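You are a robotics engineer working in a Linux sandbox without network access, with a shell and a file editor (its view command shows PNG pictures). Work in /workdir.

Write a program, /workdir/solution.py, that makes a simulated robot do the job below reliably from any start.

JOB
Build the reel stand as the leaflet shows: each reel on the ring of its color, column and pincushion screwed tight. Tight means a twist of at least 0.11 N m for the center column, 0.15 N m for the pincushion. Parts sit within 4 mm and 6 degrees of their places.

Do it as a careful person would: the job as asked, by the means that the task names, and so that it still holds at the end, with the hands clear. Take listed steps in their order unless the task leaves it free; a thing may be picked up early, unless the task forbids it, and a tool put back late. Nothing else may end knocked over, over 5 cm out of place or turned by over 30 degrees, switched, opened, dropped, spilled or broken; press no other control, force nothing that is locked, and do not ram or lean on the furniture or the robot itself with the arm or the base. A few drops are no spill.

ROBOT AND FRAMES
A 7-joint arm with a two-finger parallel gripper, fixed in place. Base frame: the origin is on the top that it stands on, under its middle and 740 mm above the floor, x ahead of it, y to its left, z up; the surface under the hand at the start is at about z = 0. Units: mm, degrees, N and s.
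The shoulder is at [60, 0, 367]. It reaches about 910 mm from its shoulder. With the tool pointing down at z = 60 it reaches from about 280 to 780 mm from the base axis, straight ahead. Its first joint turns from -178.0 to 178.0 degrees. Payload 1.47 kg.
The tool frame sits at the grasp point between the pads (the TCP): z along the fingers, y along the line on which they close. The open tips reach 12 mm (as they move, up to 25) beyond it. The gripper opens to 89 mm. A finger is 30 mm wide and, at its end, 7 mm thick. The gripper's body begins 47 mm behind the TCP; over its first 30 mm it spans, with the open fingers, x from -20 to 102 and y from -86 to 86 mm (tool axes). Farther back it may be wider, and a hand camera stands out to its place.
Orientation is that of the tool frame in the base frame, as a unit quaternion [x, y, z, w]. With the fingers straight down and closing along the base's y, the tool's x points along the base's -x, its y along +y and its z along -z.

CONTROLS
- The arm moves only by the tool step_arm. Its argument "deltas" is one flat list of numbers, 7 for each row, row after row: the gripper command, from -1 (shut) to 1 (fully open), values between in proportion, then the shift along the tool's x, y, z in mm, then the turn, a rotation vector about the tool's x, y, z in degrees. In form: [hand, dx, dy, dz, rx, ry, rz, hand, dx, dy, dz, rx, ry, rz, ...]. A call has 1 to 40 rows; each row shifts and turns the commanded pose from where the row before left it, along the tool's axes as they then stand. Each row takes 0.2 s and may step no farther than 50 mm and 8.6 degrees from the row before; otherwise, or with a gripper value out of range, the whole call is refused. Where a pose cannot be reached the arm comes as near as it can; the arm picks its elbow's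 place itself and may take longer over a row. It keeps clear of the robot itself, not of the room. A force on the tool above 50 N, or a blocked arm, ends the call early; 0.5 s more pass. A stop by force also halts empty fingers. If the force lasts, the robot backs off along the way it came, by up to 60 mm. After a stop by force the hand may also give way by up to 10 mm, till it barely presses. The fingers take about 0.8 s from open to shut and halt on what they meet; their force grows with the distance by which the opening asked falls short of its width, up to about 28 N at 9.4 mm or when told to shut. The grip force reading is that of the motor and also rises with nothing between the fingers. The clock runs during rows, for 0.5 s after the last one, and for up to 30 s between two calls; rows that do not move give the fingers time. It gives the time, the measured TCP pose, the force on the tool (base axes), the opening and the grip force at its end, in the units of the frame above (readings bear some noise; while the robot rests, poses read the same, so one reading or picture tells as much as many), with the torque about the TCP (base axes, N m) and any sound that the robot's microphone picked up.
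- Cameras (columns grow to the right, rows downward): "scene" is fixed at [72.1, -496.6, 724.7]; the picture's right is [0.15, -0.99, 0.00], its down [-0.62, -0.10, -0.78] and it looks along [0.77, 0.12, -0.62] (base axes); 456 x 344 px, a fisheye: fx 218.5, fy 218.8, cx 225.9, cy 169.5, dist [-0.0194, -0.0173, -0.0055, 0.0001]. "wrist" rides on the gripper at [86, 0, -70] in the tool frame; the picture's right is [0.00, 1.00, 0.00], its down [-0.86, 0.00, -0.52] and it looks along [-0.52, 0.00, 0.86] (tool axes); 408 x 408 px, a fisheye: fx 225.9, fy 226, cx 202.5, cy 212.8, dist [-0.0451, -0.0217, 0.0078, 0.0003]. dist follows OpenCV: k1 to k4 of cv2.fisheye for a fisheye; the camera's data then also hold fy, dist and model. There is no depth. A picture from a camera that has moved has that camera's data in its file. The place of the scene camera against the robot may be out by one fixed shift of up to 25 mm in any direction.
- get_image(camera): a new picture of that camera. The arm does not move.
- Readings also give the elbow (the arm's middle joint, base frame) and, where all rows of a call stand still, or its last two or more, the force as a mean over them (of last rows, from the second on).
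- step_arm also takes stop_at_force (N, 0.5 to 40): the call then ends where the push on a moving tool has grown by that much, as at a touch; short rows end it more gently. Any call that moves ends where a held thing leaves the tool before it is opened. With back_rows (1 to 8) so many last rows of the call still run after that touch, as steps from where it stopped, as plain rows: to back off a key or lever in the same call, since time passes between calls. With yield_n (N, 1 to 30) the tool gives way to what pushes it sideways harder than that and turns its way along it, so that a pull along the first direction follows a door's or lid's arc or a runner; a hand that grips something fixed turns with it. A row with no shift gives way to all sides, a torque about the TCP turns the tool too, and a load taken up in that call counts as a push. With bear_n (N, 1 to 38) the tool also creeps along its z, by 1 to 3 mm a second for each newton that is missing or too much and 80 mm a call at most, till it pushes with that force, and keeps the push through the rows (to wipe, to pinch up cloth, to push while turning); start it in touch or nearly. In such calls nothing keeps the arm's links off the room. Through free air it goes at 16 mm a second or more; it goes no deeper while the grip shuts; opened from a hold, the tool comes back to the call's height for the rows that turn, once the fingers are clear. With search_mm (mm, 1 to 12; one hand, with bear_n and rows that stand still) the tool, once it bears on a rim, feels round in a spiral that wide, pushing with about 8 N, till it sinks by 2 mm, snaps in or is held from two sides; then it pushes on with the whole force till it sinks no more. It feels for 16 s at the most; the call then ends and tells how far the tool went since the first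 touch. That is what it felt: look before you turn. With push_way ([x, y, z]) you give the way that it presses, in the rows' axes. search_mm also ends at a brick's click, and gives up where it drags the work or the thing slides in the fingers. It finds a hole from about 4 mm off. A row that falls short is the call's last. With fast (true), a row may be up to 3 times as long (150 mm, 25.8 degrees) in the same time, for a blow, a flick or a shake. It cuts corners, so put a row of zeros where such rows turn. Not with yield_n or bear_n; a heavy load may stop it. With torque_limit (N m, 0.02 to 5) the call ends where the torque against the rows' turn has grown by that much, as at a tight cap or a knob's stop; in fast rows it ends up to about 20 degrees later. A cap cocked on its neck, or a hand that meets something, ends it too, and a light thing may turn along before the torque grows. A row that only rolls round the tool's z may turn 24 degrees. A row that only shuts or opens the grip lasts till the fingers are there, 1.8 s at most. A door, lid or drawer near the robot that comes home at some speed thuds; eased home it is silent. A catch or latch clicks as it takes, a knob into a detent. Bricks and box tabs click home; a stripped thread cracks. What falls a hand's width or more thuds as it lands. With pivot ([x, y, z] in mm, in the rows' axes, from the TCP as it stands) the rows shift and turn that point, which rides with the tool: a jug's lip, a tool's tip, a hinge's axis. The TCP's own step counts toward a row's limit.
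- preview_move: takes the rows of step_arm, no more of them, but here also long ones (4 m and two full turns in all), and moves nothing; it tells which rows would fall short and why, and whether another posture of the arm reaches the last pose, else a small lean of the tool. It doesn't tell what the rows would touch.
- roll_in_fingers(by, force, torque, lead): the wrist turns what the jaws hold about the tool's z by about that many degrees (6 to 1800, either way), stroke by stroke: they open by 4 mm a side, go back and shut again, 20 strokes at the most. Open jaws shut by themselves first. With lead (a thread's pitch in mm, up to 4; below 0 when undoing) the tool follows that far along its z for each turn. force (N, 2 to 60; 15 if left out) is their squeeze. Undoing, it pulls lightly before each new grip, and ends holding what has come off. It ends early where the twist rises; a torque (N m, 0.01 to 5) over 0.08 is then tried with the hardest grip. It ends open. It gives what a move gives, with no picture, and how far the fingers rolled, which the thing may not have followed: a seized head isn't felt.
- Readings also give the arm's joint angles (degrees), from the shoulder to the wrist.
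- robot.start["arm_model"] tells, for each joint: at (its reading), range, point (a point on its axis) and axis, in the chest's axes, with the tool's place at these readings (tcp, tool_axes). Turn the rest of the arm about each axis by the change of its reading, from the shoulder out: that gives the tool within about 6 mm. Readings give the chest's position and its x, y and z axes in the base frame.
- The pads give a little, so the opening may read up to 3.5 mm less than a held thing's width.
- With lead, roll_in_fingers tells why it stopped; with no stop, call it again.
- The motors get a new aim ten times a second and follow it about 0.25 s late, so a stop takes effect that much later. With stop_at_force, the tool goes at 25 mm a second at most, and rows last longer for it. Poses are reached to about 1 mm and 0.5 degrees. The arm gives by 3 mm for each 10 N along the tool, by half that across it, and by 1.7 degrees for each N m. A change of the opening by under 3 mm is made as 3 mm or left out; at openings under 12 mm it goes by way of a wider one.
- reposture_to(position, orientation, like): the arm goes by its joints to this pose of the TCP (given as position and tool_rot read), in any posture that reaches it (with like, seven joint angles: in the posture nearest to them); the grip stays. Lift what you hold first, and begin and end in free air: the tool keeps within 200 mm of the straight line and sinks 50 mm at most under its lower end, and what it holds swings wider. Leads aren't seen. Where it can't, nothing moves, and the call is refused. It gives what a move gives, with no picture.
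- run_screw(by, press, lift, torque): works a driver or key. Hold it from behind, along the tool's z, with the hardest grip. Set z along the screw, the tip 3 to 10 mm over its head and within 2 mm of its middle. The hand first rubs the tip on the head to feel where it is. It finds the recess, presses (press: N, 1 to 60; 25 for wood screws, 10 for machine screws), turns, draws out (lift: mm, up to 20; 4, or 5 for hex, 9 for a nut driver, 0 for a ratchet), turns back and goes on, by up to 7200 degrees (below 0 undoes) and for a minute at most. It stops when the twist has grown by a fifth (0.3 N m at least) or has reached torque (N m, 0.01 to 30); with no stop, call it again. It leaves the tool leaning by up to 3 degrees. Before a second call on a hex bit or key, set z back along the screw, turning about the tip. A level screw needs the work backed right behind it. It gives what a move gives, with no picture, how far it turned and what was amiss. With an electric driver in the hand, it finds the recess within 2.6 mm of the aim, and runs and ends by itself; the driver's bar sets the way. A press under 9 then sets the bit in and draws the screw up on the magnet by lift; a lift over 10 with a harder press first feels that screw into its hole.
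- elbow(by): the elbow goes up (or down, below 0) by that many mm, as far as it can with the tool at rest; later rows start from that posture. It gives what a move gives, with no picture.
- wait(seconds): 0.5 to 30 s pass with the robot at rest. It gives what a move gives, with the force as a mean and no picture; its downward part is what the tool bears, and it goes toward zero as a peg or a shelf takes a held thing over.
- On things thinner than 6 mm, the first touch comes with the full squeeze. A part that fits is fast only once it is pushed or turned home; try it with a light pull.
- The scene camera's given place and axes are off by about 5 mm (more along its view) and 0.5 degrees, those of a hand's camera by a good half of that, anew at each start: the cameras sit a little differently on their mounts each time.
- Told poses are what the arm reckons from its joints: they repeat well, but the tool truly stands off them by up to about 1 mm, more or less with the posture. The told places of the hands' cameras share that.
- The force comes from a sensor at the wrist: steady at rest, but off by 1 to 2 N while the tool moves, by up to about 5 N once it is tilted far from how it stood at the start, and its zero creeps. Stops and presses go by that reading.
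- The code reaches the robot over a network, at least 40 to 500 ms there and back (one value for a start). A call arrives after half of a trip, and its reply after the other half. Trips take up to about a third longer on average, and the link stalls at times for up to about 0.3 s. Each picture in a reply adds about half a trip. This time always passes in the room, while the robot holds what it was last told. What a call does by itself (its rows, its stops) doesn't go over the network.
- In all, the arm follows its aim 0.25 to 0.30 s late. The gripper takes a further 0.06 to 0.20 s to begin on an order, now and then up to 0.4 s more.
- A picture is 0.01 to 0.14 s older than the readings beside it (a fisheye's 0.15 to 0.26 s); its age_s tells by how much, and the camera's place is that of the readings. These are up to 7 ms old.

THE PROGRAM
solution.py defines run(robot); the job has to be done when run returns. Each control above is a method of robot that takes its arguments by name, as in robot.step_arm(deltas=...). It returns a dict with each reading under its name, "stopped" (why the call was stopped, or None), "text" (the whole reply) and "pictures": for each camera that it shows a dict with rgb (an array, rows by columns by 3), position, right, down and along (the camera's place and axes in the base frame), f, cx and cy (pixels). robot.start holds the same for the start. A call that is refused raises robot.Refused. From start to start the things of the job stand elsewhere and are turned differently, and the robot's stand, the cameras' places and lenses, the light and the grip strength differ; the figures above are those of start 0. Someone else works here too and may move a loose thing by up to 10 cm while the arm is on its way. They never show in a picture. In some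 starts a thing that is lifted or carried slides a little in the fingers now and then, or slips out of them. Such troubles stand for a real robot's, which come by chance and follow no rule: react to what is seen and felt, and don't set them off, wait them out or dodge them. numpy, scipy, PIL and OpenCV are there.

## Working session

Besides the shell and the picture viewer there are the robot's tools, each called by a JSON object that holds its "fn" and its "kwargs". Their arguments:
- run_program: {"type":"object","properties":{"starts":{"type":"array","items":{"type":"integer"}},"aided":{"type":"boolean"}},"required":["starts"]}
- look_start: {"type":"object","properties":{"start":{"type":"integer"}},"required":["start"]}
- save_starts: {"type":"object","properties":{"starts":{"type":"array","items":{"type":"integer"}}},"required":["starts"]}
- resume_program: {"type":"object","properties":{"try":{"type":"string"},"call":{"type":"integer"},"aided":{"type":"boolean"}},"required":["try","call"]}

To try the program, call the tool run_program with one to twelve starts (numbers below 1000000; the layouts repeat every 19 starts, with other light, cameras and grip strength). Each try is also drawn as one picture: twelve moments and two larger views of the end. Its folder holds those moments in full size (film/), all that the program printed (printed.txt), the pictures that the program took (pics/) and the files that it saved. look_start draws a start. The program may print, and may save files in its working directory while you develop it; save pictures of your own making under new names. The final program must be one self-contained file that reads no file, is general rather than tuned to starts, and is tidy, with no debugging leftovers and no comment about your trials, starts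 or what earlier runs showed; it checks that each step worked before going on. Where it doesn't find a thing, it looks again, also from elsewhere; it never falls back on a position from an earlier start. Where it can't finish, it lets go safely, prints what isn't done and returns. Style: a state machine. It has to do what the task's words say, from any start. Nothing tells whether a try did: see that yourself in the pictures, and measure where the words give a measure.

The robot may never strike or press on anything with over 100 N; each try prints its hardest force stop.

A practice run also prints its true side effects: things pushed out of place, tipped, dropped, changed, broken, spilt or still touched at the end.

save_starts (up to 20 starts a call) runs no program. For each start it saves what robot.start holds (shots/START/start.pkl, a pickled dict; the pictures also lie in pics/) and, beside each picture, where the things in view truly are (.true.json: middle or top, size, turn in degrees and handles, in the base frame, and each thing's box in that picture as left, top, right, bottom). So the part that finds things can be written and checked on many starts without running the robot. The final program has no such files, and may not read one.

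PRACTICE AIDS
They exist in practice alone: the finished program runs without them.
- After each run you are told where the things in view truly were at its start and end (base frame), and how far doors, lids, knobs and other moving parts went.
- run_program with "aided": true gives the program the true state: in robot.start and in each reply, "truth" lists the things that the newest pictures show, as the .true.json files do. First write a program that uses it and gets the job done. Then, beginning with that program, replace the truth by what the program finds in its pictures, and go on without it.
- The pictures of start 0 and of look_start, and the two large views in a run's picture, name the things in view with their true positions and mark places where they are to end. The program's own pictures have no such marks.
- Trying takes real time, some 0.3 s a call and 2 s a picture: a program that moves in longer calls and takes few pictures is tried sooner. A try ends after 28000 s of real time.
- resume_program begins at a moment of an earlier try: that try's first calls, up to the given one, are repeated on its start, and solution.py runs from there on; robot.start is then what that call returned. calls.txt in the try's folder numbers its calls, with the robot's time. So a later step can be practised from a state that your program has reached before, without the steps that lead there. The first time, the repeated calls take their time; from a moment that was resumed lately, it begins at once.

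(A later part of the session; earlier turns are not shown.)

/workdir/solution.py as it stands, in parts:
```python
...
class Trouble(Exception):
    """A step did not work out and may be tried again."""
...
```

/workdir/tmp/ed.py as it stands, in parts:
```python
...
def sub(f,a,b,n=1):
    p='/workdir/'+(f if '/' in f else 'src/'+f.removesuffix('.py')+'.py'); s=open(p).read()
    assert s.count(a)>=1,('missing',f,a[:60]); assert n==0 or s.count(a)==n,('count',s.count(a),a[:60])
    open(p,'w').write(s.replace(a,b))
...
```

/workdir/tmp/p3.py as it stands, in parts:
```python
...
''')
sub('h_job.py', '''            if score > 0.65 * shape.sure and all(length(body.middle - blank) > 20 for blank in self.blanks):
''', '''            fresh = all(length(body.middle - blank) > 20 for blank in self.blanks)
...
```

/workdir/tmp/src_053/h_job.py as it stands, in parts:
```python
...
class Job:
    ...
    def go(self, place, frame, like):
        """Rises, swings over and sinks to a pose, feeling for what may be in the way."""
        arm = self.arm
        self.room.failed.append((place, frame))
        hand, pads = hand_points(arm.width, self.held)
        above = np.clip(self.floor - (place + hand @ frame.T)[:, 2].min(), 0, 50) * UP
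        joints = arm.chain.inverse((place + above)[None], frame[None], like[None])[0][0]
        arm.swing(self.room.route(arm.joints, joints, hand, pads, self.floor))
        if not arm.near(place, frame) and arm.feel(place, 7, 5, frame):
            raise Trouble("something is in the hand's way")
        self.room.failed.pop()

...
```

```bash
cd /workdir; show(){ n=$(grep -n "$2" runs/$1*/log.txt | head -1 | cut -d: -f1); sed -n "$((n-$3)),$((n+$4))p" runs/$1*/log.txt | grep -v "^  stand\|match" | sed 's/stop step_arm stopped in row \([0-9]*\).*was aske\?d\?/touch\1/; s/  */ /g' | cut -c1-150; echo ---; }; show 053_start134 "hand's way" 6 8; show 053_start150 "left the tool" 4 5;  show 053_start150 "hand's way" 5 8; show 053_start147 "hand's way" 8 12
```

```text
 part [ 362.4 -215.9 12.9] T[-0.6 0.1 -0.1] tilt 90/90
 held [ 6.6 0. 13.6] 90.10 w 25.60 purpose 2 [-32. 20. -2. 148. 2. 12. 96.]
[73 120s] set_down centre column
 inhand [ 0. -0. 0.] [-0. -0. -0.] m 0.78 T[-0.2 0.5 -0.8] tilt 90/90
 stop step_arm stopped in row 6: the held thing left the tool; the commanded pose is [441.4 306.9 84.8] [ 0. -0.2 0.4] [0.04, -0.01, 0.0] 0.00
## centre column: something is in the hand's way
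[80 131s] recover centre column
 letgo [ 37. 28. 2. 124. -1. 27. 1.]
[84 137s] locate centre column
[84 137s] seek centre column
 find centre column [(0.82, [432, 324, 13], 91), (0.4, [613, 193, 45], 0), (0.33, [731, 224, 17], 95)]
[97 155s] locate centre column
 find centre column [(0.87, [432, 324, 13], 90)]
[106 174s] pick centre column
---
 find centre column [(0.77, [294, -240, 21], 90)]
[64 94s] pick centre column
 part [ 294.1 -239.5 21. ] T[ 0.1 -0.5 -0. ] tilt 90/90
 stop step_arm stopped in row 4: the held thing left the tool; the commanded pose is [ 292.6 -236.6 69.1] [-0.3 0.4 -0.1] [-0.05, -0.05, 0.0] 0.00
## centre column: the arm was stopped (stopped in row 4: the held thing left the tool; the commanded pose is now the measured one)
[76 115s] recover centre column
 letgo [-45. 14. -1. 157. 1. 10. 14.]
[80 120s] locate centre column
[80 120s] seek centre column
---
 held [-9.6 0. 19.9] 45.00 w 26.00 purpose 1 [ 9. 38. 20. 121. 62. 39. -130.]
[152 221s] set_down centre column
 inhand [0. 0. 0.] [0. 0. 0.] m 0.79 T[0.1 1.4 0.6] tilt 90/90
 stop step_arm stopped in row 4: the held thing left the tool; the commanded pose is [326.7 297.6 120.4] [ 0.1 0. -0.9] [-0.09, 0.06, -0.02] 0.00
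## centre column: something is in the hand's way
[158 230s] recover centre column
 letgo [52. 41. 0. 98. -7. 86. -6.]
[162 235s] locate centre column
[162 235s] seek centre column
 find centre column [(0.89, [316, 280, 45], 0), (0.38, [400, 53, 53], 0), (0.29, [307, 247, 14], 82)]
[174 250s] locate centre column
 find centre column [(0.89, [317, 281, 45], 0), (0.26, [284, 280, 12], 92), (0.22, [316, 285, 23], 90)]
[183 266s] pick centre column
---
[668 965s] pick blue reel
 part [109.9 550.3 16.3] T[-0.1 -0.7 -0.7] tilt 90/90
 held [ 8.7 0. 26. ] 44.80 w 35.10 purpose 1 [ 81. 47. 4. 138. 2. -50. -4.]
[681 987s] set_down blue reel
## SLID [-16 -1 14] left 21
 inhand [-0. 0. 0.] [-0. -0. -0.] m 0.16 T[ 1.2 1.3 20.7] tilt 90/142
 stop step_arm stopped in row 8: the held thing left the tool; the commanded pose is [ 69.4 382.5 98.1] [0.9 1.3 1. ] [-0.02, 0.13, -0.12] 0.00
## blue reel: something is in the hand's way
[689 998s] recover blue reel
 letgo [ 87. 42. 3. 101. -4. 82. -1.]
[693 1003s] locate blue reel
[693 1003s] seek blue reel
 find blue reel [(0.83, [126, 377, 16], 90), (0.45, [129, 379, 49], 0), (0.2, [-228, 651, 31], 0)]
[705 1016s] locate blue reel
 find blue reel [(0.85, [126, 377, 16], 91)]
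[714 1030s] pick blue reel
 part [126.4 376.8 16.2] T[-0.6 -0.2 -0.8] tilt 91/90
 held [7.6 0. 8.9] 90.00 w 34.80 purpose 2 [ 75. 21. 3. 146. -2. 13. -74.]
---
```

```bash
cd /workdir; n=$(grep -n "SLID \[ 0  0 12\]" runs/053_start135/log.txt | head -1 | cut -d: -f1); sed -n "$((n-3)),$((n+125))p" runs/053_start135/log.txt | grep -v "^  stand\|match\|SLID" | sed 's/stop step_arm stopped in row \([0-9]*\).*was aske\?d\?/touch\1/; s/  */ /g; s/-0\. /0 /g; s/ 0\. / 0 /g' | cut -c1-140
```

```text
 held [-0.7 0 28.5] 0.00 w 5.60 purpose 0 [ 8. 12. 0 144. 0 24. 97.]
[357 531s] insert rod for the green reel
 inhand [0 0 -0.] [0 0 -0.] m 0.42 T[-0.2 0.4 12.2] tilt 0/0
 inhand [0 0 0.] [ 0 0. -0.] m 0.43 T[-0.7 0.3 11.9] tilt 0/0
 touch10 [317.7 -65.1 94. ] [ 0 -0.4 0.4] [0.0, -0.03, 0.0] 5.60
 lower: mouth [0. 0.] above 12.00
 inhand [ 0 0 0.] [0 0 0.] m 0.45 T[-0.8 -0.5 11.5] tilt 0/0
 touch16 [324.7 -72.3 110.1] [0. 0.1 0.5] [-0.01, -0.03, 0.01] 5.60
## GAUGE [0 0 11.9]
 inhand [0 0 -0.] [0 0 0.] m 0.54 T[-0.6 -0.6 -0.5] tilt 0/1
 inhand [ 0 0 -0.] [0 0 0.] m 0.48 T[-0.6 -0.6 0.3] tilt 0/1
 touch16 [318.5 -65.7 93.9] [0. 0 0.7] [0.04, 0.0, 0.0] 5.60
 lower: mouth [0. 0.] above 0.00
 inhand [ 0 0 -0.] [ 0 0 -0.] m 0.30 T[-0.5 -0.3 -0.5] tilt 0/1
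 letgo [317.5 -65.3 10. ] [-18. -1. 4. 170. 1. 11. 30.]
[391 577s] check rod for the green reel
## rod for the green reel: in place, 0.1 mm and 0.4 degrees off
 rods [-0.6 -0.1] T[ 0.1 -0.7 -0.5] tilt 0/0
[400 587s] begin_step rod for the red reel
[400 587s] locate rod for the red reel
 find rod [(0.75, [487, 91, 51], 0)]
[410 603s] pick rod for the red reel
 part [487.2 91.3 51. ] T[-0.8 -0.7 -1. ] tilt 0/0
 held [ 7.7 0 27.1] 15.30 w 6.00 purpose 0 [ 10. 25. 2. 120. -1. 50. 1.]
[422 625s] insert rod for the red reel
 inhand [0 0 -0.] [ 0 0 0.] m 0.53 T[-0.8 -1. 13.6] tilt 0/0
 inhand [0 0 -0.] [0. 0 0.] m 0.49 T[-0.4 -0.9 13.2] tilt 0/0
 touch9 [299.3 3.9 95. ] [-0.1 0.5 0.4] [0.0, -0.02, 0.0] 5.60
 lower: mouth [0. 0.] above 13.31
 inhand [-1.5 0 0 ] [0. 0 0.] m 0.46 T[-1.2 -2.2 13.3] tilt 0/0
 touch15 [303. 14.9 111.3] [0.3 0.5 0.1] [-0.02, 0.02, 0.0] 5.60
## GAUGE [ 3.6 0 13.3]
 inhand [0. 0 1.5] [ 0 0. -0.] m 0.71 T[-1.3 -2.7 -1. ] tilt 0/0
 inhand [0 0 0.] [0. 0 0.] m 0.71 T[-1.9 -3. -1.4] tilt 0/0
 touch10 [299.3 4.9 109.7] [-0.2 0 0.6] [-0.03, 0.01, 0.01] 5.60
 lower: mouth [0. 0.] above 13.15
 inhand [0. 0 0.] [ 0 0. -0.] m 0.63 T[-1.4 -2.5 -1.4] tilt 0/1
 inhand [0. 0 0.] [0. 0 0.] m 0.70 T[-2. -2.2 -1.3] tilt 0/1
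 inhand [ 0 0. -0.] [0. 0 0.] m 0.69 T[-1.5 -2.6 -1.2] tilt 0/1
 touch9 [300.5 6.4 111.1] [0. 0.5 0.8] [0.0, -0.02, 0.02] 5.60
 lower: mouth [0.6 1.4] above 14.55
 inhand [ 0 0. -0.] [ 0 0 0.] m 0.66 T[-1.1 -1.9 -2. ] tilt 0/0
 touch23 [302.3 14.9 111. ] [-0.1 0.4 0.7] [0.04, -0.01, 0.0] 5.60
## GAUGE [-0.5 0 -1.7]
 inhand [0. 0 1.5] [0. 0 0.] m 0.69 T[-1.5 -2.9 -0.7] tilt 0/0
 inhand [0 0 0.] [0 0 -0.] m 0.70 T[-1.9 -3.1 -1.1] tilt 0/1
 touch16 [299. 3.7 95. ] [-0.3 0.6 1.3] [0.01, 0.01, 0.01] 5.60
 lower: mouth [-0.6 -1.4] above -1.24
 inhand [0 0 0.] [ 0 0 0.] m 0.41 T[-1.8 -3.3 -1.7] tilt 0/1
 letgo [298.2 1.6 8.8] [ 0 -2. 6. 167. -31. 26. -31.]
[484 706s] check rod for the red reel
## rod for the red reel: in place, 0.2 mm and 0.1 degrees off
 rods [-0.1 0.1] T[-0.5 -0.9 -0.5] tilt 0/0 [-0.1 -0.2] T[-1. -0.3 -0.5] tilt 0/0
[495 718s] begin_step rod for the blue reel
[495 718s] locate rod for the blue reel
 find rod [(0.73, [523, 127, 51], 0)]
[504 732s] pick rod for the blue reel
 part [522.6 126.6 50.9] T[-0.4 -0.4 -1.1] tilt 0/0
 held [ 9.8 0 35.8] 15.10 w 5.60 purpose 0 [ 18. 28. 0 113. -10. 51. -27.]
[515 754s] insert rod for the blue reel
 stop reposture_to the held thing left the tool; the commanded pose is now the measured o [521.4 126.1 202. ] [ 0.6 -0.2 0.5] [0.06, 0.05, -
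## rod for the blue reel: the arm was stopped (the held thing left the tool; the commanded pose is now the measured one)
[518 757s] recover rod for the blue reel
[519 758s] locate rod for the blue reel
[519 758s] seek rod for the blue reel
 find rod [(0.83, [485, 179, 10], 90), (0.55, [232, -53, 52], 2), (0.38, [265, -121, 52], 0)]
[531 774s] locate rod for the blue reel
 find rod [(0.84, [484, 179, 10], 90), (0.12, [369, 73, 52], 3), (0.09, [513, 208, 51], 4)]
[540 787s] pick rod for the blue reel
 part [484.5 178.9 10.1] T[-0.5 -1.1 -0.9] tilt 90/90
 touch12 [475.6 165.9 36.1] [ 0.6 -1.2 -0.4] [0.26, -0.04, 0.12] 21.60
 held [-7. 0 29.7] 45.00 w 5.60 purpose 0 [-45. 55. 45. 151. -15. -31. -60.]
[553 815s] insert rod for the blue reel
 REFUSED reposture_to it found no way there; nothing moved
## rod for the blue reel: the arm finds no way there
[556 822s] recover rod for the blue reel
[557 823s] insert rod for the blue reel
 touch21 [230.3 -73.1 88.3] [ 0.4 -1.3 -0.6] [0.25, -0.05, 0.07] 5.60
## GAUGE [ 1.8 0 1.8]
 inhand [ 1.5 0 0 ] [ 0 0 0.] m 0.69 T[-0.5 0.6 -0.8] tilt 0/179
 inhand [ 0 0 0.] [0 0 -0.] m 0.67 T[-0.6 0.4 -1.1] tilt 0/179
 touch9 [239.6 -69.7 88.7] [ 0.5 -1.1 -0.4] [0.21, -0.04, 0.06] 5.60
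 lower: mouth [0. 0.] above 15.35
 inhand [ 0 0. -0.] [0 0 -0.] m 0.63 T[-0.7 0.6 -0.3] tilt 0/179
 inhand [ 0 0 -0.] [0 0 -0.] m 0.72 T[-0.4 0.8 -1.1] tilt 0/179
```

```bash
cd /workdir/tmp; python3 - <<'EOF'
from ed import *
sub('h_job.py','''            raise Trouble("something is in the hand's way")''','''            raise Trouble(f"the hand did not get there ({arm.stopped})")''')
EOF
cd ..; awk 'length>120{print FILENAME":"FNR": "$0}' src/*.py; python3 tmp/t61.py; ./build.sh final; cp -r src tmp/src_054; wc solution.py; grep -nE "open\(|pickle|truth|LOG|import" solution.py; python3 -m pyflakes solution.py 2>&1 | head -3; python3 -m pycodestyle --max-line-length=120 solution.py 2>&1 | head -5; grep -n -B3 -A1 "^# ------" solution.py | grep -c "^[0-9]*-$"
```

```text
unused arg outline others
  1901  12931 102416 solution.py
8:from contextlib import suppress
9:from functools import partial
11:import cv2
12:import numpy as np
13:from scipy.optimize import least_squares
14:from scipy.spatial.transform import Rotation
python3.13: No module named pyflakes
python3.13: No module named pycodestyle
24
```

{"fn": "run_program", "kwargs": {"starts": [1001,1002,1003,1004,1005,1006,1007,1008,1009,1010]}}

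```text
start 1001: the program ran to its end; ended at 2760 s after 1726 calls; force stops 0; side effects: none; picture: runs/054_start1001/film.png
truly, at the start (base frame, mm): brass rod middle [660.0, -330.0, 52.0], turned 0.0 degrees; cotton reel middle [651.0, -189.0, 23.0], turned 113.0 degrees; brass rod middle [610.0, -330.0, 52.0], turned 0.0 degrees; cotton reel middle [486.0, -224.0, 17.0], turned 90.0 degrees; brass rod middle [560.0, -330.0, 52.0], turned 0.0 degrees; cotton reel middle [725.0, -255.0, 23.0], turned 148.0 degrees; top plate middle [101.0, -282.0, 26.0], turned -172.0 degrees; thimble middle [140.0, -203.0, 19.0], turned 8.0 degrees; center column middle [209.0, -357.0, 21.0], turned 176.0 degrees; pincushion middle [208.0, -221.0, 31.0], turned 8.0 degrees; stand leaflet middle [122.0, -523.0, 133.0], turned -177.0 degrees; top parts board middle [145.0, -275.0, 9.0], turned -172.0 degrees; stand foot middle [380.0, -280.0, 21.0], turned -180.0 degrees
truly, at the end (base frame, mm): cotton reel middle [381.0, -321.0, 49.0], turned 147.0 degrees; cotton reel middle [344.0, -260.0, 49.0], turned 57.0 degrees; top plate middle [380.0, -280.0, 95.0], turned 180.0 degrees; thimble middle [381.0, -215.0, 37.0], turned 112.0 degrees; pincushion middle [380.0, -280.0, 127.0], turned -34.0 degrees; stand foot middle [380.0, -280.0, 21.0], turned 180.0 degrees; top parts board middle [145.0, -275.0, 9.0], turned -172.0 degrees; reel board middle [610.0, -290.0, 16.0], turned -180.0 degrees; stand leaflet middle [122.0, -523.0, 133.0], turned -177.0 degrees
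centre column: in place, 1.3 mm and 0.1 degrees off, tightened with 0.28 N m
rod for the green reel: in place, 0.1 mm and 0.1 degrees off
rod for the red reel: in place, 0.3 mm and 0.2 degrees off
rod for the blue reel: it touched too early
rod for the blue reel: it does not go on
rod for the blue reel: it sits askew in the fingers
rod for the blue reel: it does not go on
rod for the blue reel: it does not go on
rod for the blue reel: it does not go on
rod for the blue reel: not at its place
rod for the blue reel: no clear way for the arm
rod for the blue reel: in place, 0.1 mm and 0.3 degrees off
green reel: the arm was stopped (stopped in row 4: the held thing left the tool; the commanded pose is now the measured one)
green reel: in place, 1.8 mm and 1.4 degrees off
red reel: in place, 2.1 mm and 0.3 degrees off
blue reel: in place, 1.3 mm and 0.4 degrees off
thimble: in place, 1.1 mm and 0.2 degrees off
top plate: in place, 0.9 mm and 0.6 degrees off
pincushion: in place, 0.8 mm and 0.2 degrees off, tightened with 0.39 N m
The reel stand is built.

start 1002: the program ran to its end; ended at 1705 s after 1254 calls; force stops 0; side effects: none; picture: runs/054_start1002/film.png
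truly, at the start (base frame, mm): brass rod middle [280.0, 510.0, 52.0], turned 90.0 degrees; cotton reel middle [174.0, 466.0, 31.0], turned -152.0 degrees; brass rod middle [280.0, 460.0, 52.0], turned 90.0 degrees; cotton reel middle [241.0, 390.0, 31.0], turned -136.0 degrees; brass rod middle [280.0, 410.0, 52.0], turned 90.0 degrees; cotton reel middle [215.0, 584.0, 17.0], turned -173.0 degrees; top plate middle [250.0, -55.0, 26.0], turned -90.0 degrees; thimble middle [178.0, -5.0, 19.0], turned 90.0 degrees; center column middle [373.0, -11.0, 13.0], turned 144.0 degrees; pincushion middle [357.0, 86.0, 28.0], turned 11.0 degrees; reel board middle [240.0, 460.0, 16.0], turned -90.0 degrees; stand foot middle [230.0, 230.0, 21.0], turned -90.0 degrees
truly, at the end (base frame, mm): cotton reel middle [210.0, 266.0, 49.0], turned -33.0 degrees; cotton reel middle [271.0, 230.0, 49.0], turned -146.0 degrees; brass rod middle [271.0, 230.0, 54.0], turned 49.0 degrees; cotton reel middle [209.0, 194.0, 49.0], turned -121.0 degrees; top plate middle [250.0, -55.0, 26.0], turned -90.0 degrees; center column middle [229.0, 230.0, 71.0], turned 151.0 degrees; pincushion middle [357.0, 86.0, 28.0], turned 11.0 degrees
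centre column: in place, 1.1 mm and 0.2 degrees off, tightened with 0.37 N m
rod for the green reel: in place, 0.0 mm and 0.4 degrees off
rod for the red reel: in place, 0.0 mm and 0.4 degrees off
rod for the blue reel: in place, 0.2 mm and 3.9 degrees off
green reel: in place, 0.5 mm and 0.7 degrees off
red reel: in place, 1.2 mm and 0.4 degrees off
blue reel: in place, 1.5 mm and 0.8 degrees off
thimble: the arm was stopped (the held thing left the tool; the commanded pose is now the measured one)
thimble: not at its place
thimble: no clear way for the arm
thimble: no clear way for the arm
thimble: no clear way for the arm
thimble: no clear way for the arm
thimble: no clear way for the arm
thimble: no clear way for the arm
thimble: no clear way for the arm
thimble: no clear way for the arm
thimble: no clear way for the arm
Not done: thimble, top plate, pincushion.

start 1003: the program ran to its end; ended at 1648 s after 937 calls; force stops 0; side effects: none; picture: runs/054_start1003/film.png
truly, at the start (base frame, mm): cotton reel middle [182.0, 650.0, 23.0], turned 127.0 degrees; brass rod middle [330.0, 510.0, 52.0], turned 90.0 degrees; cotton reel middle [345.0, 380.0, 17.0], turned 18.0 degrees; brass rod middle [330.0, 460.0, 52.0], turned 90.0 degrees; cotton reel middle [196.0, 491.0, 27.0], turned 125.0 degrees; top plate middle [288.0, -4.0, 26.0], turned -93.0 degrees; thimble middle [219.0, 50.0, 19.0], turned 87.0 degrees; center column middle [307.0, 180.0, 15.0], turned -68.0 degrees; pincushion middle [250.0, 113.0, 31.0], turned 87.0 degrees; stand foot middle [280.0, 280.0, 21.0], turned -90.0 degrees; reel board middle [290.0, 510.0, 16.0], turned -90.0 degrees
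truly, at the end (base frame, mm): brass rod middle [261.0, 243.0, 54.0], turned 32.0 degrees; cotton reel middle [259.0, 314.0, 49.0], turned 79.0 degrees; cotton reel middle [261.0, 243.0, 49.0], turned 46.0 degrees; top plate middle [280.0, 279.0, 95.0], turned 32.0 degrees; thimble middle [216.0, 279.0, 37.0], turned -143.0 degrees; pincushion middle [280.0, 280.0, 127.0], turned 112.0 degrees; stand foot middle [280.0, 280.0, 21.0], turned -90.0 degrees; top parts board middle [291.0, 41.0, 9.0], turned -93.0 degrees; reel board middle [290.0, 510.0, 16.0], turned -90.0 degrees; stand leaflet middle [539.0, 42.0, 133.0], turned -83.0 degrees
centre column: in place, 1.7 mm and 0.2 degrees off, tightened with 0.32 N m
rod for the green reel: in place, 0.3 mm and 0.2 degrees off
rod for the red reel: in place, 0.1 mm and 4.1 degrees off
rod for the blue reel: in place, 0.1 mm and 0.2 degrees off
green reel: in place, 0.6 mm and 0.7 degrees off
red reel: in place, 1.6 mm and 0.4 degrees off
blue reel: in place, 0.6 mm and 0.9 degrees off
thimble: in place, 2.3 mm and 0.1 degrees off
top plate: in place, 1.0 mm and 0.4 degrees off
pincushion: in place, 0.3 mm and 0.3 degrees off, tightened with 0.48 N m
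The reel stand is built.

start 1004: the program ran to its end; ended at 1425 s after 866 calls; force stops 0; side effects: none; picture: runs/054_start1004/film.png
truly, at the start (base frame, mm): brass rod middle [330.0, 560.0, 52.0], turned 90.0 degrees; cotton reel middle [232.0, 499.0, 31.0], turned 123.0 degrees; brass rod middle [330.0, 510.0, 52.0], turned 90.0 degrees; cotton reel middle [210.0, 386.0, 17.0], turned 172.0 degrees; brass rod middle [330.0, 460.0, 52.0], turned 90.0 degrees; cotton reel middle [257.0, 640.0, 23.0], turned 167.0 degrees; top plate middle [293.0, -3.0, 26.0], turned -88.0 degrees; thimble middle [219.0, 45.0, 19.0], turned 92.0 degrees; center column middle [377.0, -7.0, 21.0], turned -148.0 degrees; pincushion middle [245.0, 111.0, 31.0], turned 92.0 degrees; stand foot middle [280.0, 280.0, 21.0], turned -90.0 degrees; reel board middle [290.0, 510.0, 16.0], turned -90.0 degrees; top parts board middle [292.0, 42.0, 9.0], turned -88.0 degrees; stand leaflet middle [567.0, 49.0, 133.0], turned -91.0 degrees
truly, at the end (base frame, mm): cotton reel middle [259.0, 317.0, 49.0], turned -101.0 degrees; cotton reel middle [321.0, 281.0, 49.0], turned -122.0 degrees; brass rod middle [321.0, 280.0, 54.0], turned 138.0 degrees; top plate middle [279.0, 280.0, 95.0], turned 31.0 degrees; thimble middle [214.0, 281.0, 37.0], turned -148.0 degrees; center column middle [280.0, 280.0, 71.0], turned -120.0 degrees; pincushion middle [280.0, 280.0, 127.0], turned 123.0 degrees; stand foot middle [280.0, 280.0, 21.0], turned -90.0 degrees; reel board middle [290.0, 510.0, 16.0], turned -90.0 degrees; top parts board middle [292.0, 42.0, 9.0], turned -88.0 degrees; small neck band middle [450.0, 598.0, 2.0], its own corners [[415.0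, 518.0, 1.0], [481.0, 518.0, 1.0], [484.0, 519.0, 2.0], [417.0, 518.0, 3.0]], 56% lying open; stand leaflet middle [567.0, 49.0, 133.0], turned -91.0 degrees
centre column: in place, 1.5 mm and 0.1 degrees off, tightened with 0.32 N m
rod for the green reel: in place, 0.1 mm and 0.4 degrees off
rod for the red reel: the arm was stopped (the held thing left the tool; the commanded pose is now the measured one)
rod for the red reel: in place, 0.1 mm and 0.2 degrees off
rod for the blue reel: in place, 0.1 mm and 0.1 degrees off
green reel: the arm was stopped (the held thing left the tool; the commanded pose is now the measured one)
green reel: in place, 0.4 mm and 0.1 degrees off
red reel: in place, 1.5 mm and 0.4 degrees off
blue reel: in place, 1.3 mm and 0.6 degrees off
thimble: in place, 0.8 mm and 0.1 degrees off
top plate: in place, 0.9 mm and 0.4 degrees off
pincushion: in place, 0.8 mm and 0.3 degrees off, tightened with 0.32 N m
The reel stand is built.

start 1005: the program ran to its end; ended at 1375 s after 840 calls; force stops 0; side effects: none; picture: runs/054_start1005/film.png
truly, at the start (base frame, mm): brass rod middle [637.0, 141.0, 52.0], turned 36.0 degrees; cotton reel middle [541.0, 191.0, 31.0], turned 71.0 degrees; brass rod middle [597.0, 111.0, 52.0], turned 36.0 degrees; cotton reel middle [691.0, 173.0, 27.0], turned 65.0 degrees; brass rod middle [557.0, 82.0, 52.0], turned 36.0 degrees; cotton reel middle [530.0, 266.0, 23.0], turned 151.0 degrees; top plate middle [196.0, -206.0, 26.0], turned -145.0 degrees; thimble middle [196.0, -119.0, 19.0], turned 35.0 degrees; center column middle [294.0, -239.0, 21.0], turned 30.0 degrees; pincushion middle [264.0, -103.0, 31.0], turned 35.0 degrees; reel board middle [573.0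, 143.0, 16.0], turned -144.0 degrees; stand foot middle [396.0, 0.0, 21.0], turned -135.0 degrees; grey cardigan middle [745.0, 399.0, 28.0], its own corners (two of the hem, then the upper outer ends) [[803.0, 445.0, 3.0], [739.0, 293.0, 3.0], [706.0, 361.0, 5.0], [706.0, 440.0, 2.0]], the middle of its top edge [805.0, 377.0, 2.0], 16% lying open
truly, at the end (base frame, mm): cotton reel middle [405.0, 40.0, 49.0], turned -153.0 degrees; cotton reel middle [356.0, -12.0, 49.0], turned 74.0 degrees; top plate middle [396.0, 0.0, 95.0], turned -135.0 degrees; thimble middle [350.0, 46.0, 37.0], turned 175.0 degrees; center column middle [396.0, 0.0, 71.0], turned -89.0 degrees; pincushion middle [396.0, 0.0, 127.0], turned 119.0 degrees; stand foot middle [396.0, 0.0, 21.0], turned -135.0 degrees; reel board middle [573.0, 143.0, 16.0], turned -144.0 degrees; top parts board middle [233.0, -180.0, 9.0], turned -145.0 degrees; stand leaflet middle [397.0, -378.0, 133.0], turned -132.0 degrees; small neck band middle [741.0, 104.0, 2.0], its own corners [[660.0, 73.0, 1.0], [706.0, 25.0, 1.0], [709.0, 24.0, 2.0], [661.0, 70.0, 3.0]], 56% lying open
centre column: in place, 1.5 mm and 0.1 degrees off, tightened with 0.37 N m
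rod for the green reel: in place, 0.1 mm and 0.2 degrees off
rod for the red reel: in place, 0.1 mm and 2.7 degrees off
rod for the blue reel: in place, 0.1 mm and 0.2 degrees off
green reel: in place, 0.7 mm and 0.9 degrees off
red reel: in place, 0.8 mm and 0.2 degrees off
blue reel: in place, 1.6 mm and 0.4 degrees off
thimble: in place, 1.2 mm and 0.1 degrees off
top plate: in place, 1.0 mm and 0.2 degrees off
pincushion: in place, 0.6 mm and 0.3 degrees off, tightened with 0.50 N m
The reel stand is built.

start 1006: the program ran to its end; ended at 1307 s after 767 calls; force stops 0; side effects: none; picture: runs/054_start1006/film.png
truly, at the start (base frame, mm): brass rod middle [678.0, -332.0, 52.0], turned 6.0 degrees; cotton reel middle [621.0, -226.0, 31.0], turned -75.0 degrees; brass rod middle [629.0, -337.0, 52.0], turned 6.0 degrees; cotton reel middle [511.0, -336.0, 23.0], turned -88.0 degrees; brass rod middle [579.0, -342.0, 52.0], turned 6.0 degrees; cotton reel middle [708.0, -278.0, 31.0], turned -140.0 degrees; top plate middle [94.0, -315.0, 26.0], turned -176.0 degrees; thimble middle [139.0, -240.0, 19.0], turned 4.0 degrees; center column middle [183.0, -367.0, 21.0], turned 4.0 degrees; pincushion middle [206.0, -263.0, 31.0], turned 4.0 degrees; stand foot middle [380.0, -280.0, 21.0], turned 180.0 degrees; reel board middle [625.0, -297.0, 16.0], turned -174.0 degrees
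truly, at the end (base frame, mm): cotton reel middle [381.0, -321.0, 49.0], turned 173.0 degrees; cotton reel middle [344.0, -260.0, 49.0], turned -79.0 degrees; top plate middle [380.0, -279.0, 95.0], turned 179.0 degrees; thimble middle [380.0, -216.0, 37.0], turned 74.0 degrees; pincushion middle [380.0, -280.0, 127.0], turned -28.0 degrees; stand foot middle [380.0, -280.0, 21.0], turned 180.0 degrees; top parts board middle [139.0, -312.0, 9.0], turned -176.0 degrees; reel board middle [625.0, -297.0, 16.0], turned -174.0 degrees; stand leaflet middle [113.0, -554.0, 133.0], turned -177.0 degrees
centre column: in place, 1.0 mm and 0.2 degrees off, tightened with 0.33 N m
rod for the green reel: in place, 0.1 mm and 5.3 degrees off
rod for the red reel: in place, 0.2 mm and 0.3 degrees off
rod for the blue reel: in place, 0.1 mm and 0.3 degrees off
green reel: in place, 0.7 mm and 1.3 degrees off
red reel: in place, 1.3 mm and 0.1 degrees off
blue reel: in place, 1.2 mm and 0.8 degrees off
thimble: in place, 1.4 mm and 0.0 degrees off
top plate: in place, 0.9 mm and 0.4 degrees off
pincushion: in place, 0.4 mm and 0.5 degrees off, tightened with 0.28 N m
The reel stand is built.

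start 1007: the program ran to its end; ended at 1276 s after 848 calls; force stops 0; side effects: none; picture: runs/054_start1007/film.png
truly, at the start (base frame, mm): brass rod middle [332.0, -134.0, 52.0], turned 91.0 degrees; cotton reel middle [260.0, -130.0, 31.0], turned 16.0 degrees; brass rod middle [333.0, -184.0, 52.0], turned 91.0 degrees; cotton reel middle [267.0, -272.0, 31.0], turned -14.0 degrees; brass rod middle [334.0, -234.0, 52.0], turned 91.0 degrees; cotton reel middle [166.0, -140.0, 23.0], turned 74.0 degrees; top plate middle [288.0, -709.0, 26.0], turned -95.0 degrees; thimble middle [220.0, -653.0, 19.0], turned 85.0 degrees; center column middle [406.0, -541.0, 13.0], turned 12.0 degrees; pincushion middle [253.0, -590.0, 31.0], turned 85.0 degrees; small neck band middle [450.0, -102.0, 2.0], its own corners [[415.0, -182.0, 1.0], [482.0, -182.0, 1.0], [484.0, -181.0, 2.0], [418.0, -182.0, 3.0]], 56% lying open; reel board middle [293.0, -185.0, 16.0], turned -89.0 degrees; grey cardigan middle [245.0, 109.0, 28.0], its own corners (two of the hem, then the upper outer ends) [[253.0, 183.0, 3.0], [315.0, 30.0, 3.0], [244.0, 54.0, 5.0], [188.0, 111.0, 2.0]], the middle of its top edge [303.0, 136.0, 2.0], 16% lying open
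truly, at the end (base frame, mm): brass rod middle [261.0, -457.0, 54.0], turned 45.0 degrees; cotton reel middle [259.0, -385.0, 49.0], turned -23.0 degrees; cotton reel middle [261.0, -456.0, 49.0], turned 2.0 degrees; top plate middle [280.0, -420.0, 95.0], turned -90.0 degrees; thimble middle [215.0, -420.0, 37.0], turned 36.0 degrees; pincushion middle [280.0, -420.0, 127.0], turned 96.0 degrees; stand foot middle [280.0, -420.0, 21.0], turned -90.0 degrees; reel board middle [293.0, -185.0, 16.0], turned -89.0 degrees; top parts board middle [292.0, -664.0, 9.0], turned -95.0 degrees; stand leaflet middle [522.0, -605.0, 133.0], turned -92.0 degrees; small neck band middle [450.0, -102.0, 2.0], its own corners [[415.0, -182.0, 1.0], [482.0, -182.0, 1.0], [484.0, -181.0, 2.0], [418.0, -182.0, 3.0]], 56% lying open
centre column: in place, 0.9 mm and 0.1 degrees off, tightened with 0.25 N m
rod for the green reel: in place, 0.1 mm and 2.5 degrees off
rod for the red reel: in place, 0.1 mm and 0.5 degrees off
rod for the blue reel: in place, 0.1 mm and 4.1 degrees off
green reel: in place, 1.0 mm and 0.6 degrees off
red reel: in place, 1.7 mm and 0.7 degrees off
blue reel: in place, 1.9 mm and 1.2 degrees off
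thimble: in place, 1.5 mm and 0.1 degrees off
top plate: in place, 1.2 mm and 0.4 degrees off
pincushion: in place, 0.6 mm and 0.6 degrees off, tightened with 0.29 N m
The reel stand is built.

start 1008: the program ran to its end; ended at 1516 s after 796 calls; force stops 0; side effects: none; picture: runs/054_start1008/film.png
truly, at the start (base frame, mm): brass rod middle [700.0, 233.0, 52.0], turned 45.0 degrees; cotton reel middle [641.0, 364.0, 23.0], turned 175.0 degrees; brass rod middle [665.0, 198.0, 52.0], turned 45.0 degrees; cotton reel middle [755.0, 211.0, 23.0], turned -109.0 degrees; brass rod middle [629.0, 162.0, 52.0], turned 45.0 degrees; cotton reel middle [708.0, 319.0, 27.0], turned 179.0 degrees; top plate middle [280.0, -124.0, 26.0], turned -126.0 degrees; thimble middle [251.0, -41.0, 19.0], turned 54.0 degrees; center column middle [363.0, -216.0, 13.0], turned 138.0 degrees; pincushion middle [311.0, -4.0, 31.0], turned 54.0 degrees; stand foot middle [467.0, 71.0, 21.0], turned -135.0 degrees; top parts board middle [307.0, -87.0, 9.0], turned -126.0 degrees; reel board middle [636.0, 226.0, 16.0], turned -135.0 degrees
truly, at the end (base frame, mm): cotton reel middle [476.0, 110.0, 49.0], turned 69.0 degrees; cotton reel middle [496.0, 41.0, 49.0], turned 64.0 degrees; brass rod middle [496.0, 41.0, 54.0], turned 91.0 degrees; cotton reel middle [427.0, 58.0, 49.0], turned 155.0 degrees; top plate middle [466.0, 70.0, 95.0], turned -135.0 degrees; thimble middle [419.0, 117.0, 37.0], turned 160.0 degrees; pincushion middle [466.0, 70.0, 127.0], turned 38.0 degrees; stand foot middle [466.0, 70.0, 21.0], turned -135.0 degrees; top parts board middle [307.0, -87.0, 9.0], turned -126.0 degrees; reel board middle [636.0,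 226.0, 16.0], turned -135.0 degrees; stand leaflet middle [466.0, -309.0, 133.0], turned -136.0 degrees; small neck band middle [812.0, 175.0, 2.0], its own corners [[731.0, 143.0, 1.0], [777.0, 96.0, 1.0], [780.0, 95.0, 2.0], [732.0, 141.0, 3.0]], 56% lying open
centre column: in place, 1.7 mm and 0.3 degrees off, tightened with 0.33 N m
rod for the green reel: in place, 0.1 mm and 0.1 degrees off
rod for the red reel: in place, 0.4 mm and 0.2 degrees off
rod for the blue reel: in place, 0.1 mm and 0.3 degrees off
green reel: in place, 1.4 mm and 1.1 degrees off
red reel: it has moved
red reel: in place, 0.6 mm and 0.1 degrees off
blue reel: in place, 0.8 mm and 0.8 degrees off
thimble: in place, 2.4 mm and 0.1 degrees off
top plate: in place, 0.7 mm and 0.3 degrees off
pincushion: in place, 0.4 mm and 0.2 degrees off, tightened with 0.51 N m
The reel stand is built.

start 1009: the program ran to its end; ended at 1461 s after 958 calls; force stops 0; side effects: none; picture: runs/054_start1009/film.png
truly, at the start (base frame, mm): brass rod middle [523.0, 127.0, 52.0], turned 45.0 degrees; cotton reel middle [513.0, 246.0, 23.0], turned 37.0 degrees; brass rod middle [488.0, 92.0, 52.0], turned 45.0 degrees; cotton reel middle [317.0, 103.0, 23.0], turned 135.0 degrees; cotton reel middle [572.0, 203.0, 23.0], turned 173.0 degrees; top plate middle [105.0, -245.0, 26.0], turned -132.0 degrees; thimble middle [86.0, -159.0, 19.0], turned 48.0 degrees; center column middle [241.0, -294.0, 13.0], turned 126.0 degrees; pincushion middle [150.0, -129.0, 31.0], turned 48.0 degrees; reel board middle [460.0, 120.0, 16.0], turned -135.0 degrees; small neck band middle [635.0, 69.0, 2.0], its own corners [[554.0, 37.0, 1.0], [600.0, -10.0, 1.0], [603.0, -11.0,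 2.0], [555.0, 35.0, 3.0]], 56% lying open; stand foot middle [290.0, -35.0, 21.0], turned -135.0 degrees; grey cardigan middle [639.0, 363.0, 28.0], its own corners (two of the hem, then the upper outer ends) [[697.0, 410.0, 3.0], [633.0, 258.0, 3.0], [600.0, 326.0, 5.0], [600.0, 405.0, 2.0]], the middle of its top edge [699.0, 342.0, 2.0], 16% lying open
truly, at the end (base frame, mm): cotton reel middle [299.0, 4.0, 49.0], turned 103.0 degrees; brass rod middle [299.0, 4.0, 54.0], turned 112.0 degrees; cotton reel middle [320.0, -64.0, 49.0], turned 9.0 degrees; cotton reel middle [250.0, -48.0, 49.0], turned 141.0 degrees; top plate middle [290.0, -36.0, 95.0], turned -135.0 degrees; thimble middle [243.0, 12.0, 37.0], turned -114.0 degrees; center column middle [290.0, -36.0, 71.0], turned 94.0 degrees; pincushion middle [290.0, -36.0, 127.0], turned -19.0 degrees; stand foot middle [290.0, -36.0, 21.0], turned -135.0 degrees; reel board middle [460.0, 120.0, 16.0], turned -135.0 degrees; top parts board middle [136.0, -211.0, 9.0], turned -132.0 degrees; small neck band middle [635.0, 69.0, 2.0], its own corners [[554.0, 37.0, 1.0], [600.0, -10.0, 1.0], [603.0, -11.0, 2.0], [555.0, 35.0, 3.0]], 56% lying open; stand leaflet middle [307.0, -398.0, 133.0], turned -131.0 degrees
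centre column: in place, 1.0 mm and 0.4 degrees off, tightened with 0.38 N m
rod for the green reel: in place, 0.1 mm and 0.3 degrees off
rod for the red reel: in place, 0.1 mm and 0.1 degrees off
rod for the blue reel: in place, 0.1 mm and 3.6 degrees off
green reel: in place, 1.1 mm and 0.5 degrees off
red reel: in place, 0.6 mm and 0.1 degrees off
blue reel: in place, 1.9 mm and 0.7 degrees off
thimble: in place, 2.2 mm and 0.1 degrees off
top plate: in place, 0.6 mm and 0.1 degrees off
pincushion: in place, 0.9 mm and 0.4 degrees off, tightened with 0.47 N m
The reel stand is built.

start 1010: the program ran to its end; ended at 1405 s after 913 calls; force stops 0; side effects: none; picture: runs/054_start1010/film.png
truly, at the start (base frame, mm): brass rod middle [615.0, 187.0, 52.0], turned 41.0 degrees; cotton reel middle [460.0, 271.0, 23.0], turned 23.0 degrees; brass rod middle [578.0, 154.0, 52.0], turned 41.0 degrees; cotton reel middle [508.0, 155.0, 31.0], turned -27.0 degrees; brass rod middle [540.0, 121.0, 52.0], turned 41.0 degrees; cotton reel middle [506.0, 337.0, 23.0], turned 56.0 degrees; top plate middle [173.0, -180.0, 26.0], turned -135.0 degrees; thimble middle [158.0, -94.0, 19.0], turned 45.0 degrees; center column middle [321.0, -119.0, 21.0], turned 174.0 degrees; pincushion middle [223.0, -67.0, 31.0], turned 45.0 degrees; stand leaflet middle [432.0, -287.0, 133.0], turned -140.0 degrees; stand foot middle [361.0, 35.0, 21.0], turned -135.0 degrees; top parts board middle [205.0, -149.0, 9.0], turned -135.0 degrees
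truly, at the end (base frame, mm): cotton reel middle [370.0, 76.0, 49.0], turned 158.0 degrees; cotton reel middle [391.0, 7.0, 49.0], turned 168.0 degrees; brass rod middle [391.0, 7.0, 54.0], turned -43.0 degrees; cotton reel middle [322.0, 24.0, 49.0], turned -46.0 degrees; top plate middle [361.0, 36.0, 95.0], turned -134.0 degrees; center column middle [360.0, 36.0, 71.0], turned -67.0 degrees; pincushion middle [360.0, 36.0, 127.0], turned -10.0 degrees; stand foot middle [360.0, 36.0, 21.0], turned -135.0 degrees; reel board middle [551.0, 184.0, 16.0], turned -139.0 degrees; stand leaflet middle [432.0, -287.0, 133.0], turned -140.0 degrees; top parts board middle [205.0, -149.0, 9.0], turned -135.0 degrees; small neck band middle [705.0, 139.0, 2.0], its own corners [[625.0, 108.0, 1.0], [671.0, 61.0, 1.0], [673.0, 60.0, 2.0], [626.0, 106.0, 3.0]], 56% lying open
centre column: in place, 1.0 mm and 0.1 degrees off, tightened with 0.36 N m
rod for the green reel: in place, 0.0 mm and 0.2 degrees off
rod for the red reel: in place, 0.2 mm and 0.2 degrees off
rod for the blue reel: in place, 0.1 mm and 0.2 degrees off
green reel: in place, 1.8 mm and 1.1 degrees off
red reel: in place, 0.9 mm and 0.2 degrees off
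blue reel: in place, 1.4 mm and 0.4 degrees off
thimble: in place, 1.1 mm and 0.1 degrees off
top plate: in place, 0.8 mm and 0.3 degrees off
pincushion: in place, 0.2 mm and 0.5 degrees off, tightened with 0.58 N m
The reel stand is built.
```

```bash
cd /workdir; ls; wc -l src/*.py; ls runs | tail -15; cat runs/054_start1002/printed.txt | cut -c1-200 | head -60
```

```text
build.sh
dev
pics
runs
shots
solution.py
src
start0
tmp
   105 src/a_head.py
   156 src/b_arm.py
   145 src/c_view.py
   194 src/d_shape.py
    75 src/e_parts.py
   167 src/f_find.py
   419 src/g_room.py
   640 src/h_job.py
  1901 total
053_start138
053_start142
053_start147
053_start148
053_start150
054_start1001
054_start1002
054_start1003
054_start1004
054_start1005
054_start1006
054_start1007
054_start1008
054_start1009
054_start1010
centre column: in place, 1.1 mm and 0.2 degrees off, tightened with 0.37 N m
rod for the green reel: in place, 0.0 mm and 0.4 degrees off
rod for the red reel: in place, 0.0 mm and 0.4 degrees off
rod for the blue reel: in place, 0.2 mm and 3.9 degrees off
green reel: in place, 0.5 mm and 0.7 degrees off
red reel: in place, 1.2 mm and 0.4 degrees off
blue reel: in place, 1.5 mm and 0.8 degrees off
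thimble: the arm was stopped (the held thing left the tool; the commanded pose is now the measured one)
thimble: not at its place
thimble: no clear way for the arm
thimble: no clear way for the arm
thimble: no clear way for the arm
thimble: no clear way for the arm
thimble: no clear way for the arm
thimble: no clear way for the arm
thimble: no clear way for the arm
thimble: no clear way for the arm
thimble: no clear way for the arm
Not done: thimble, top plate, pincushion.
```

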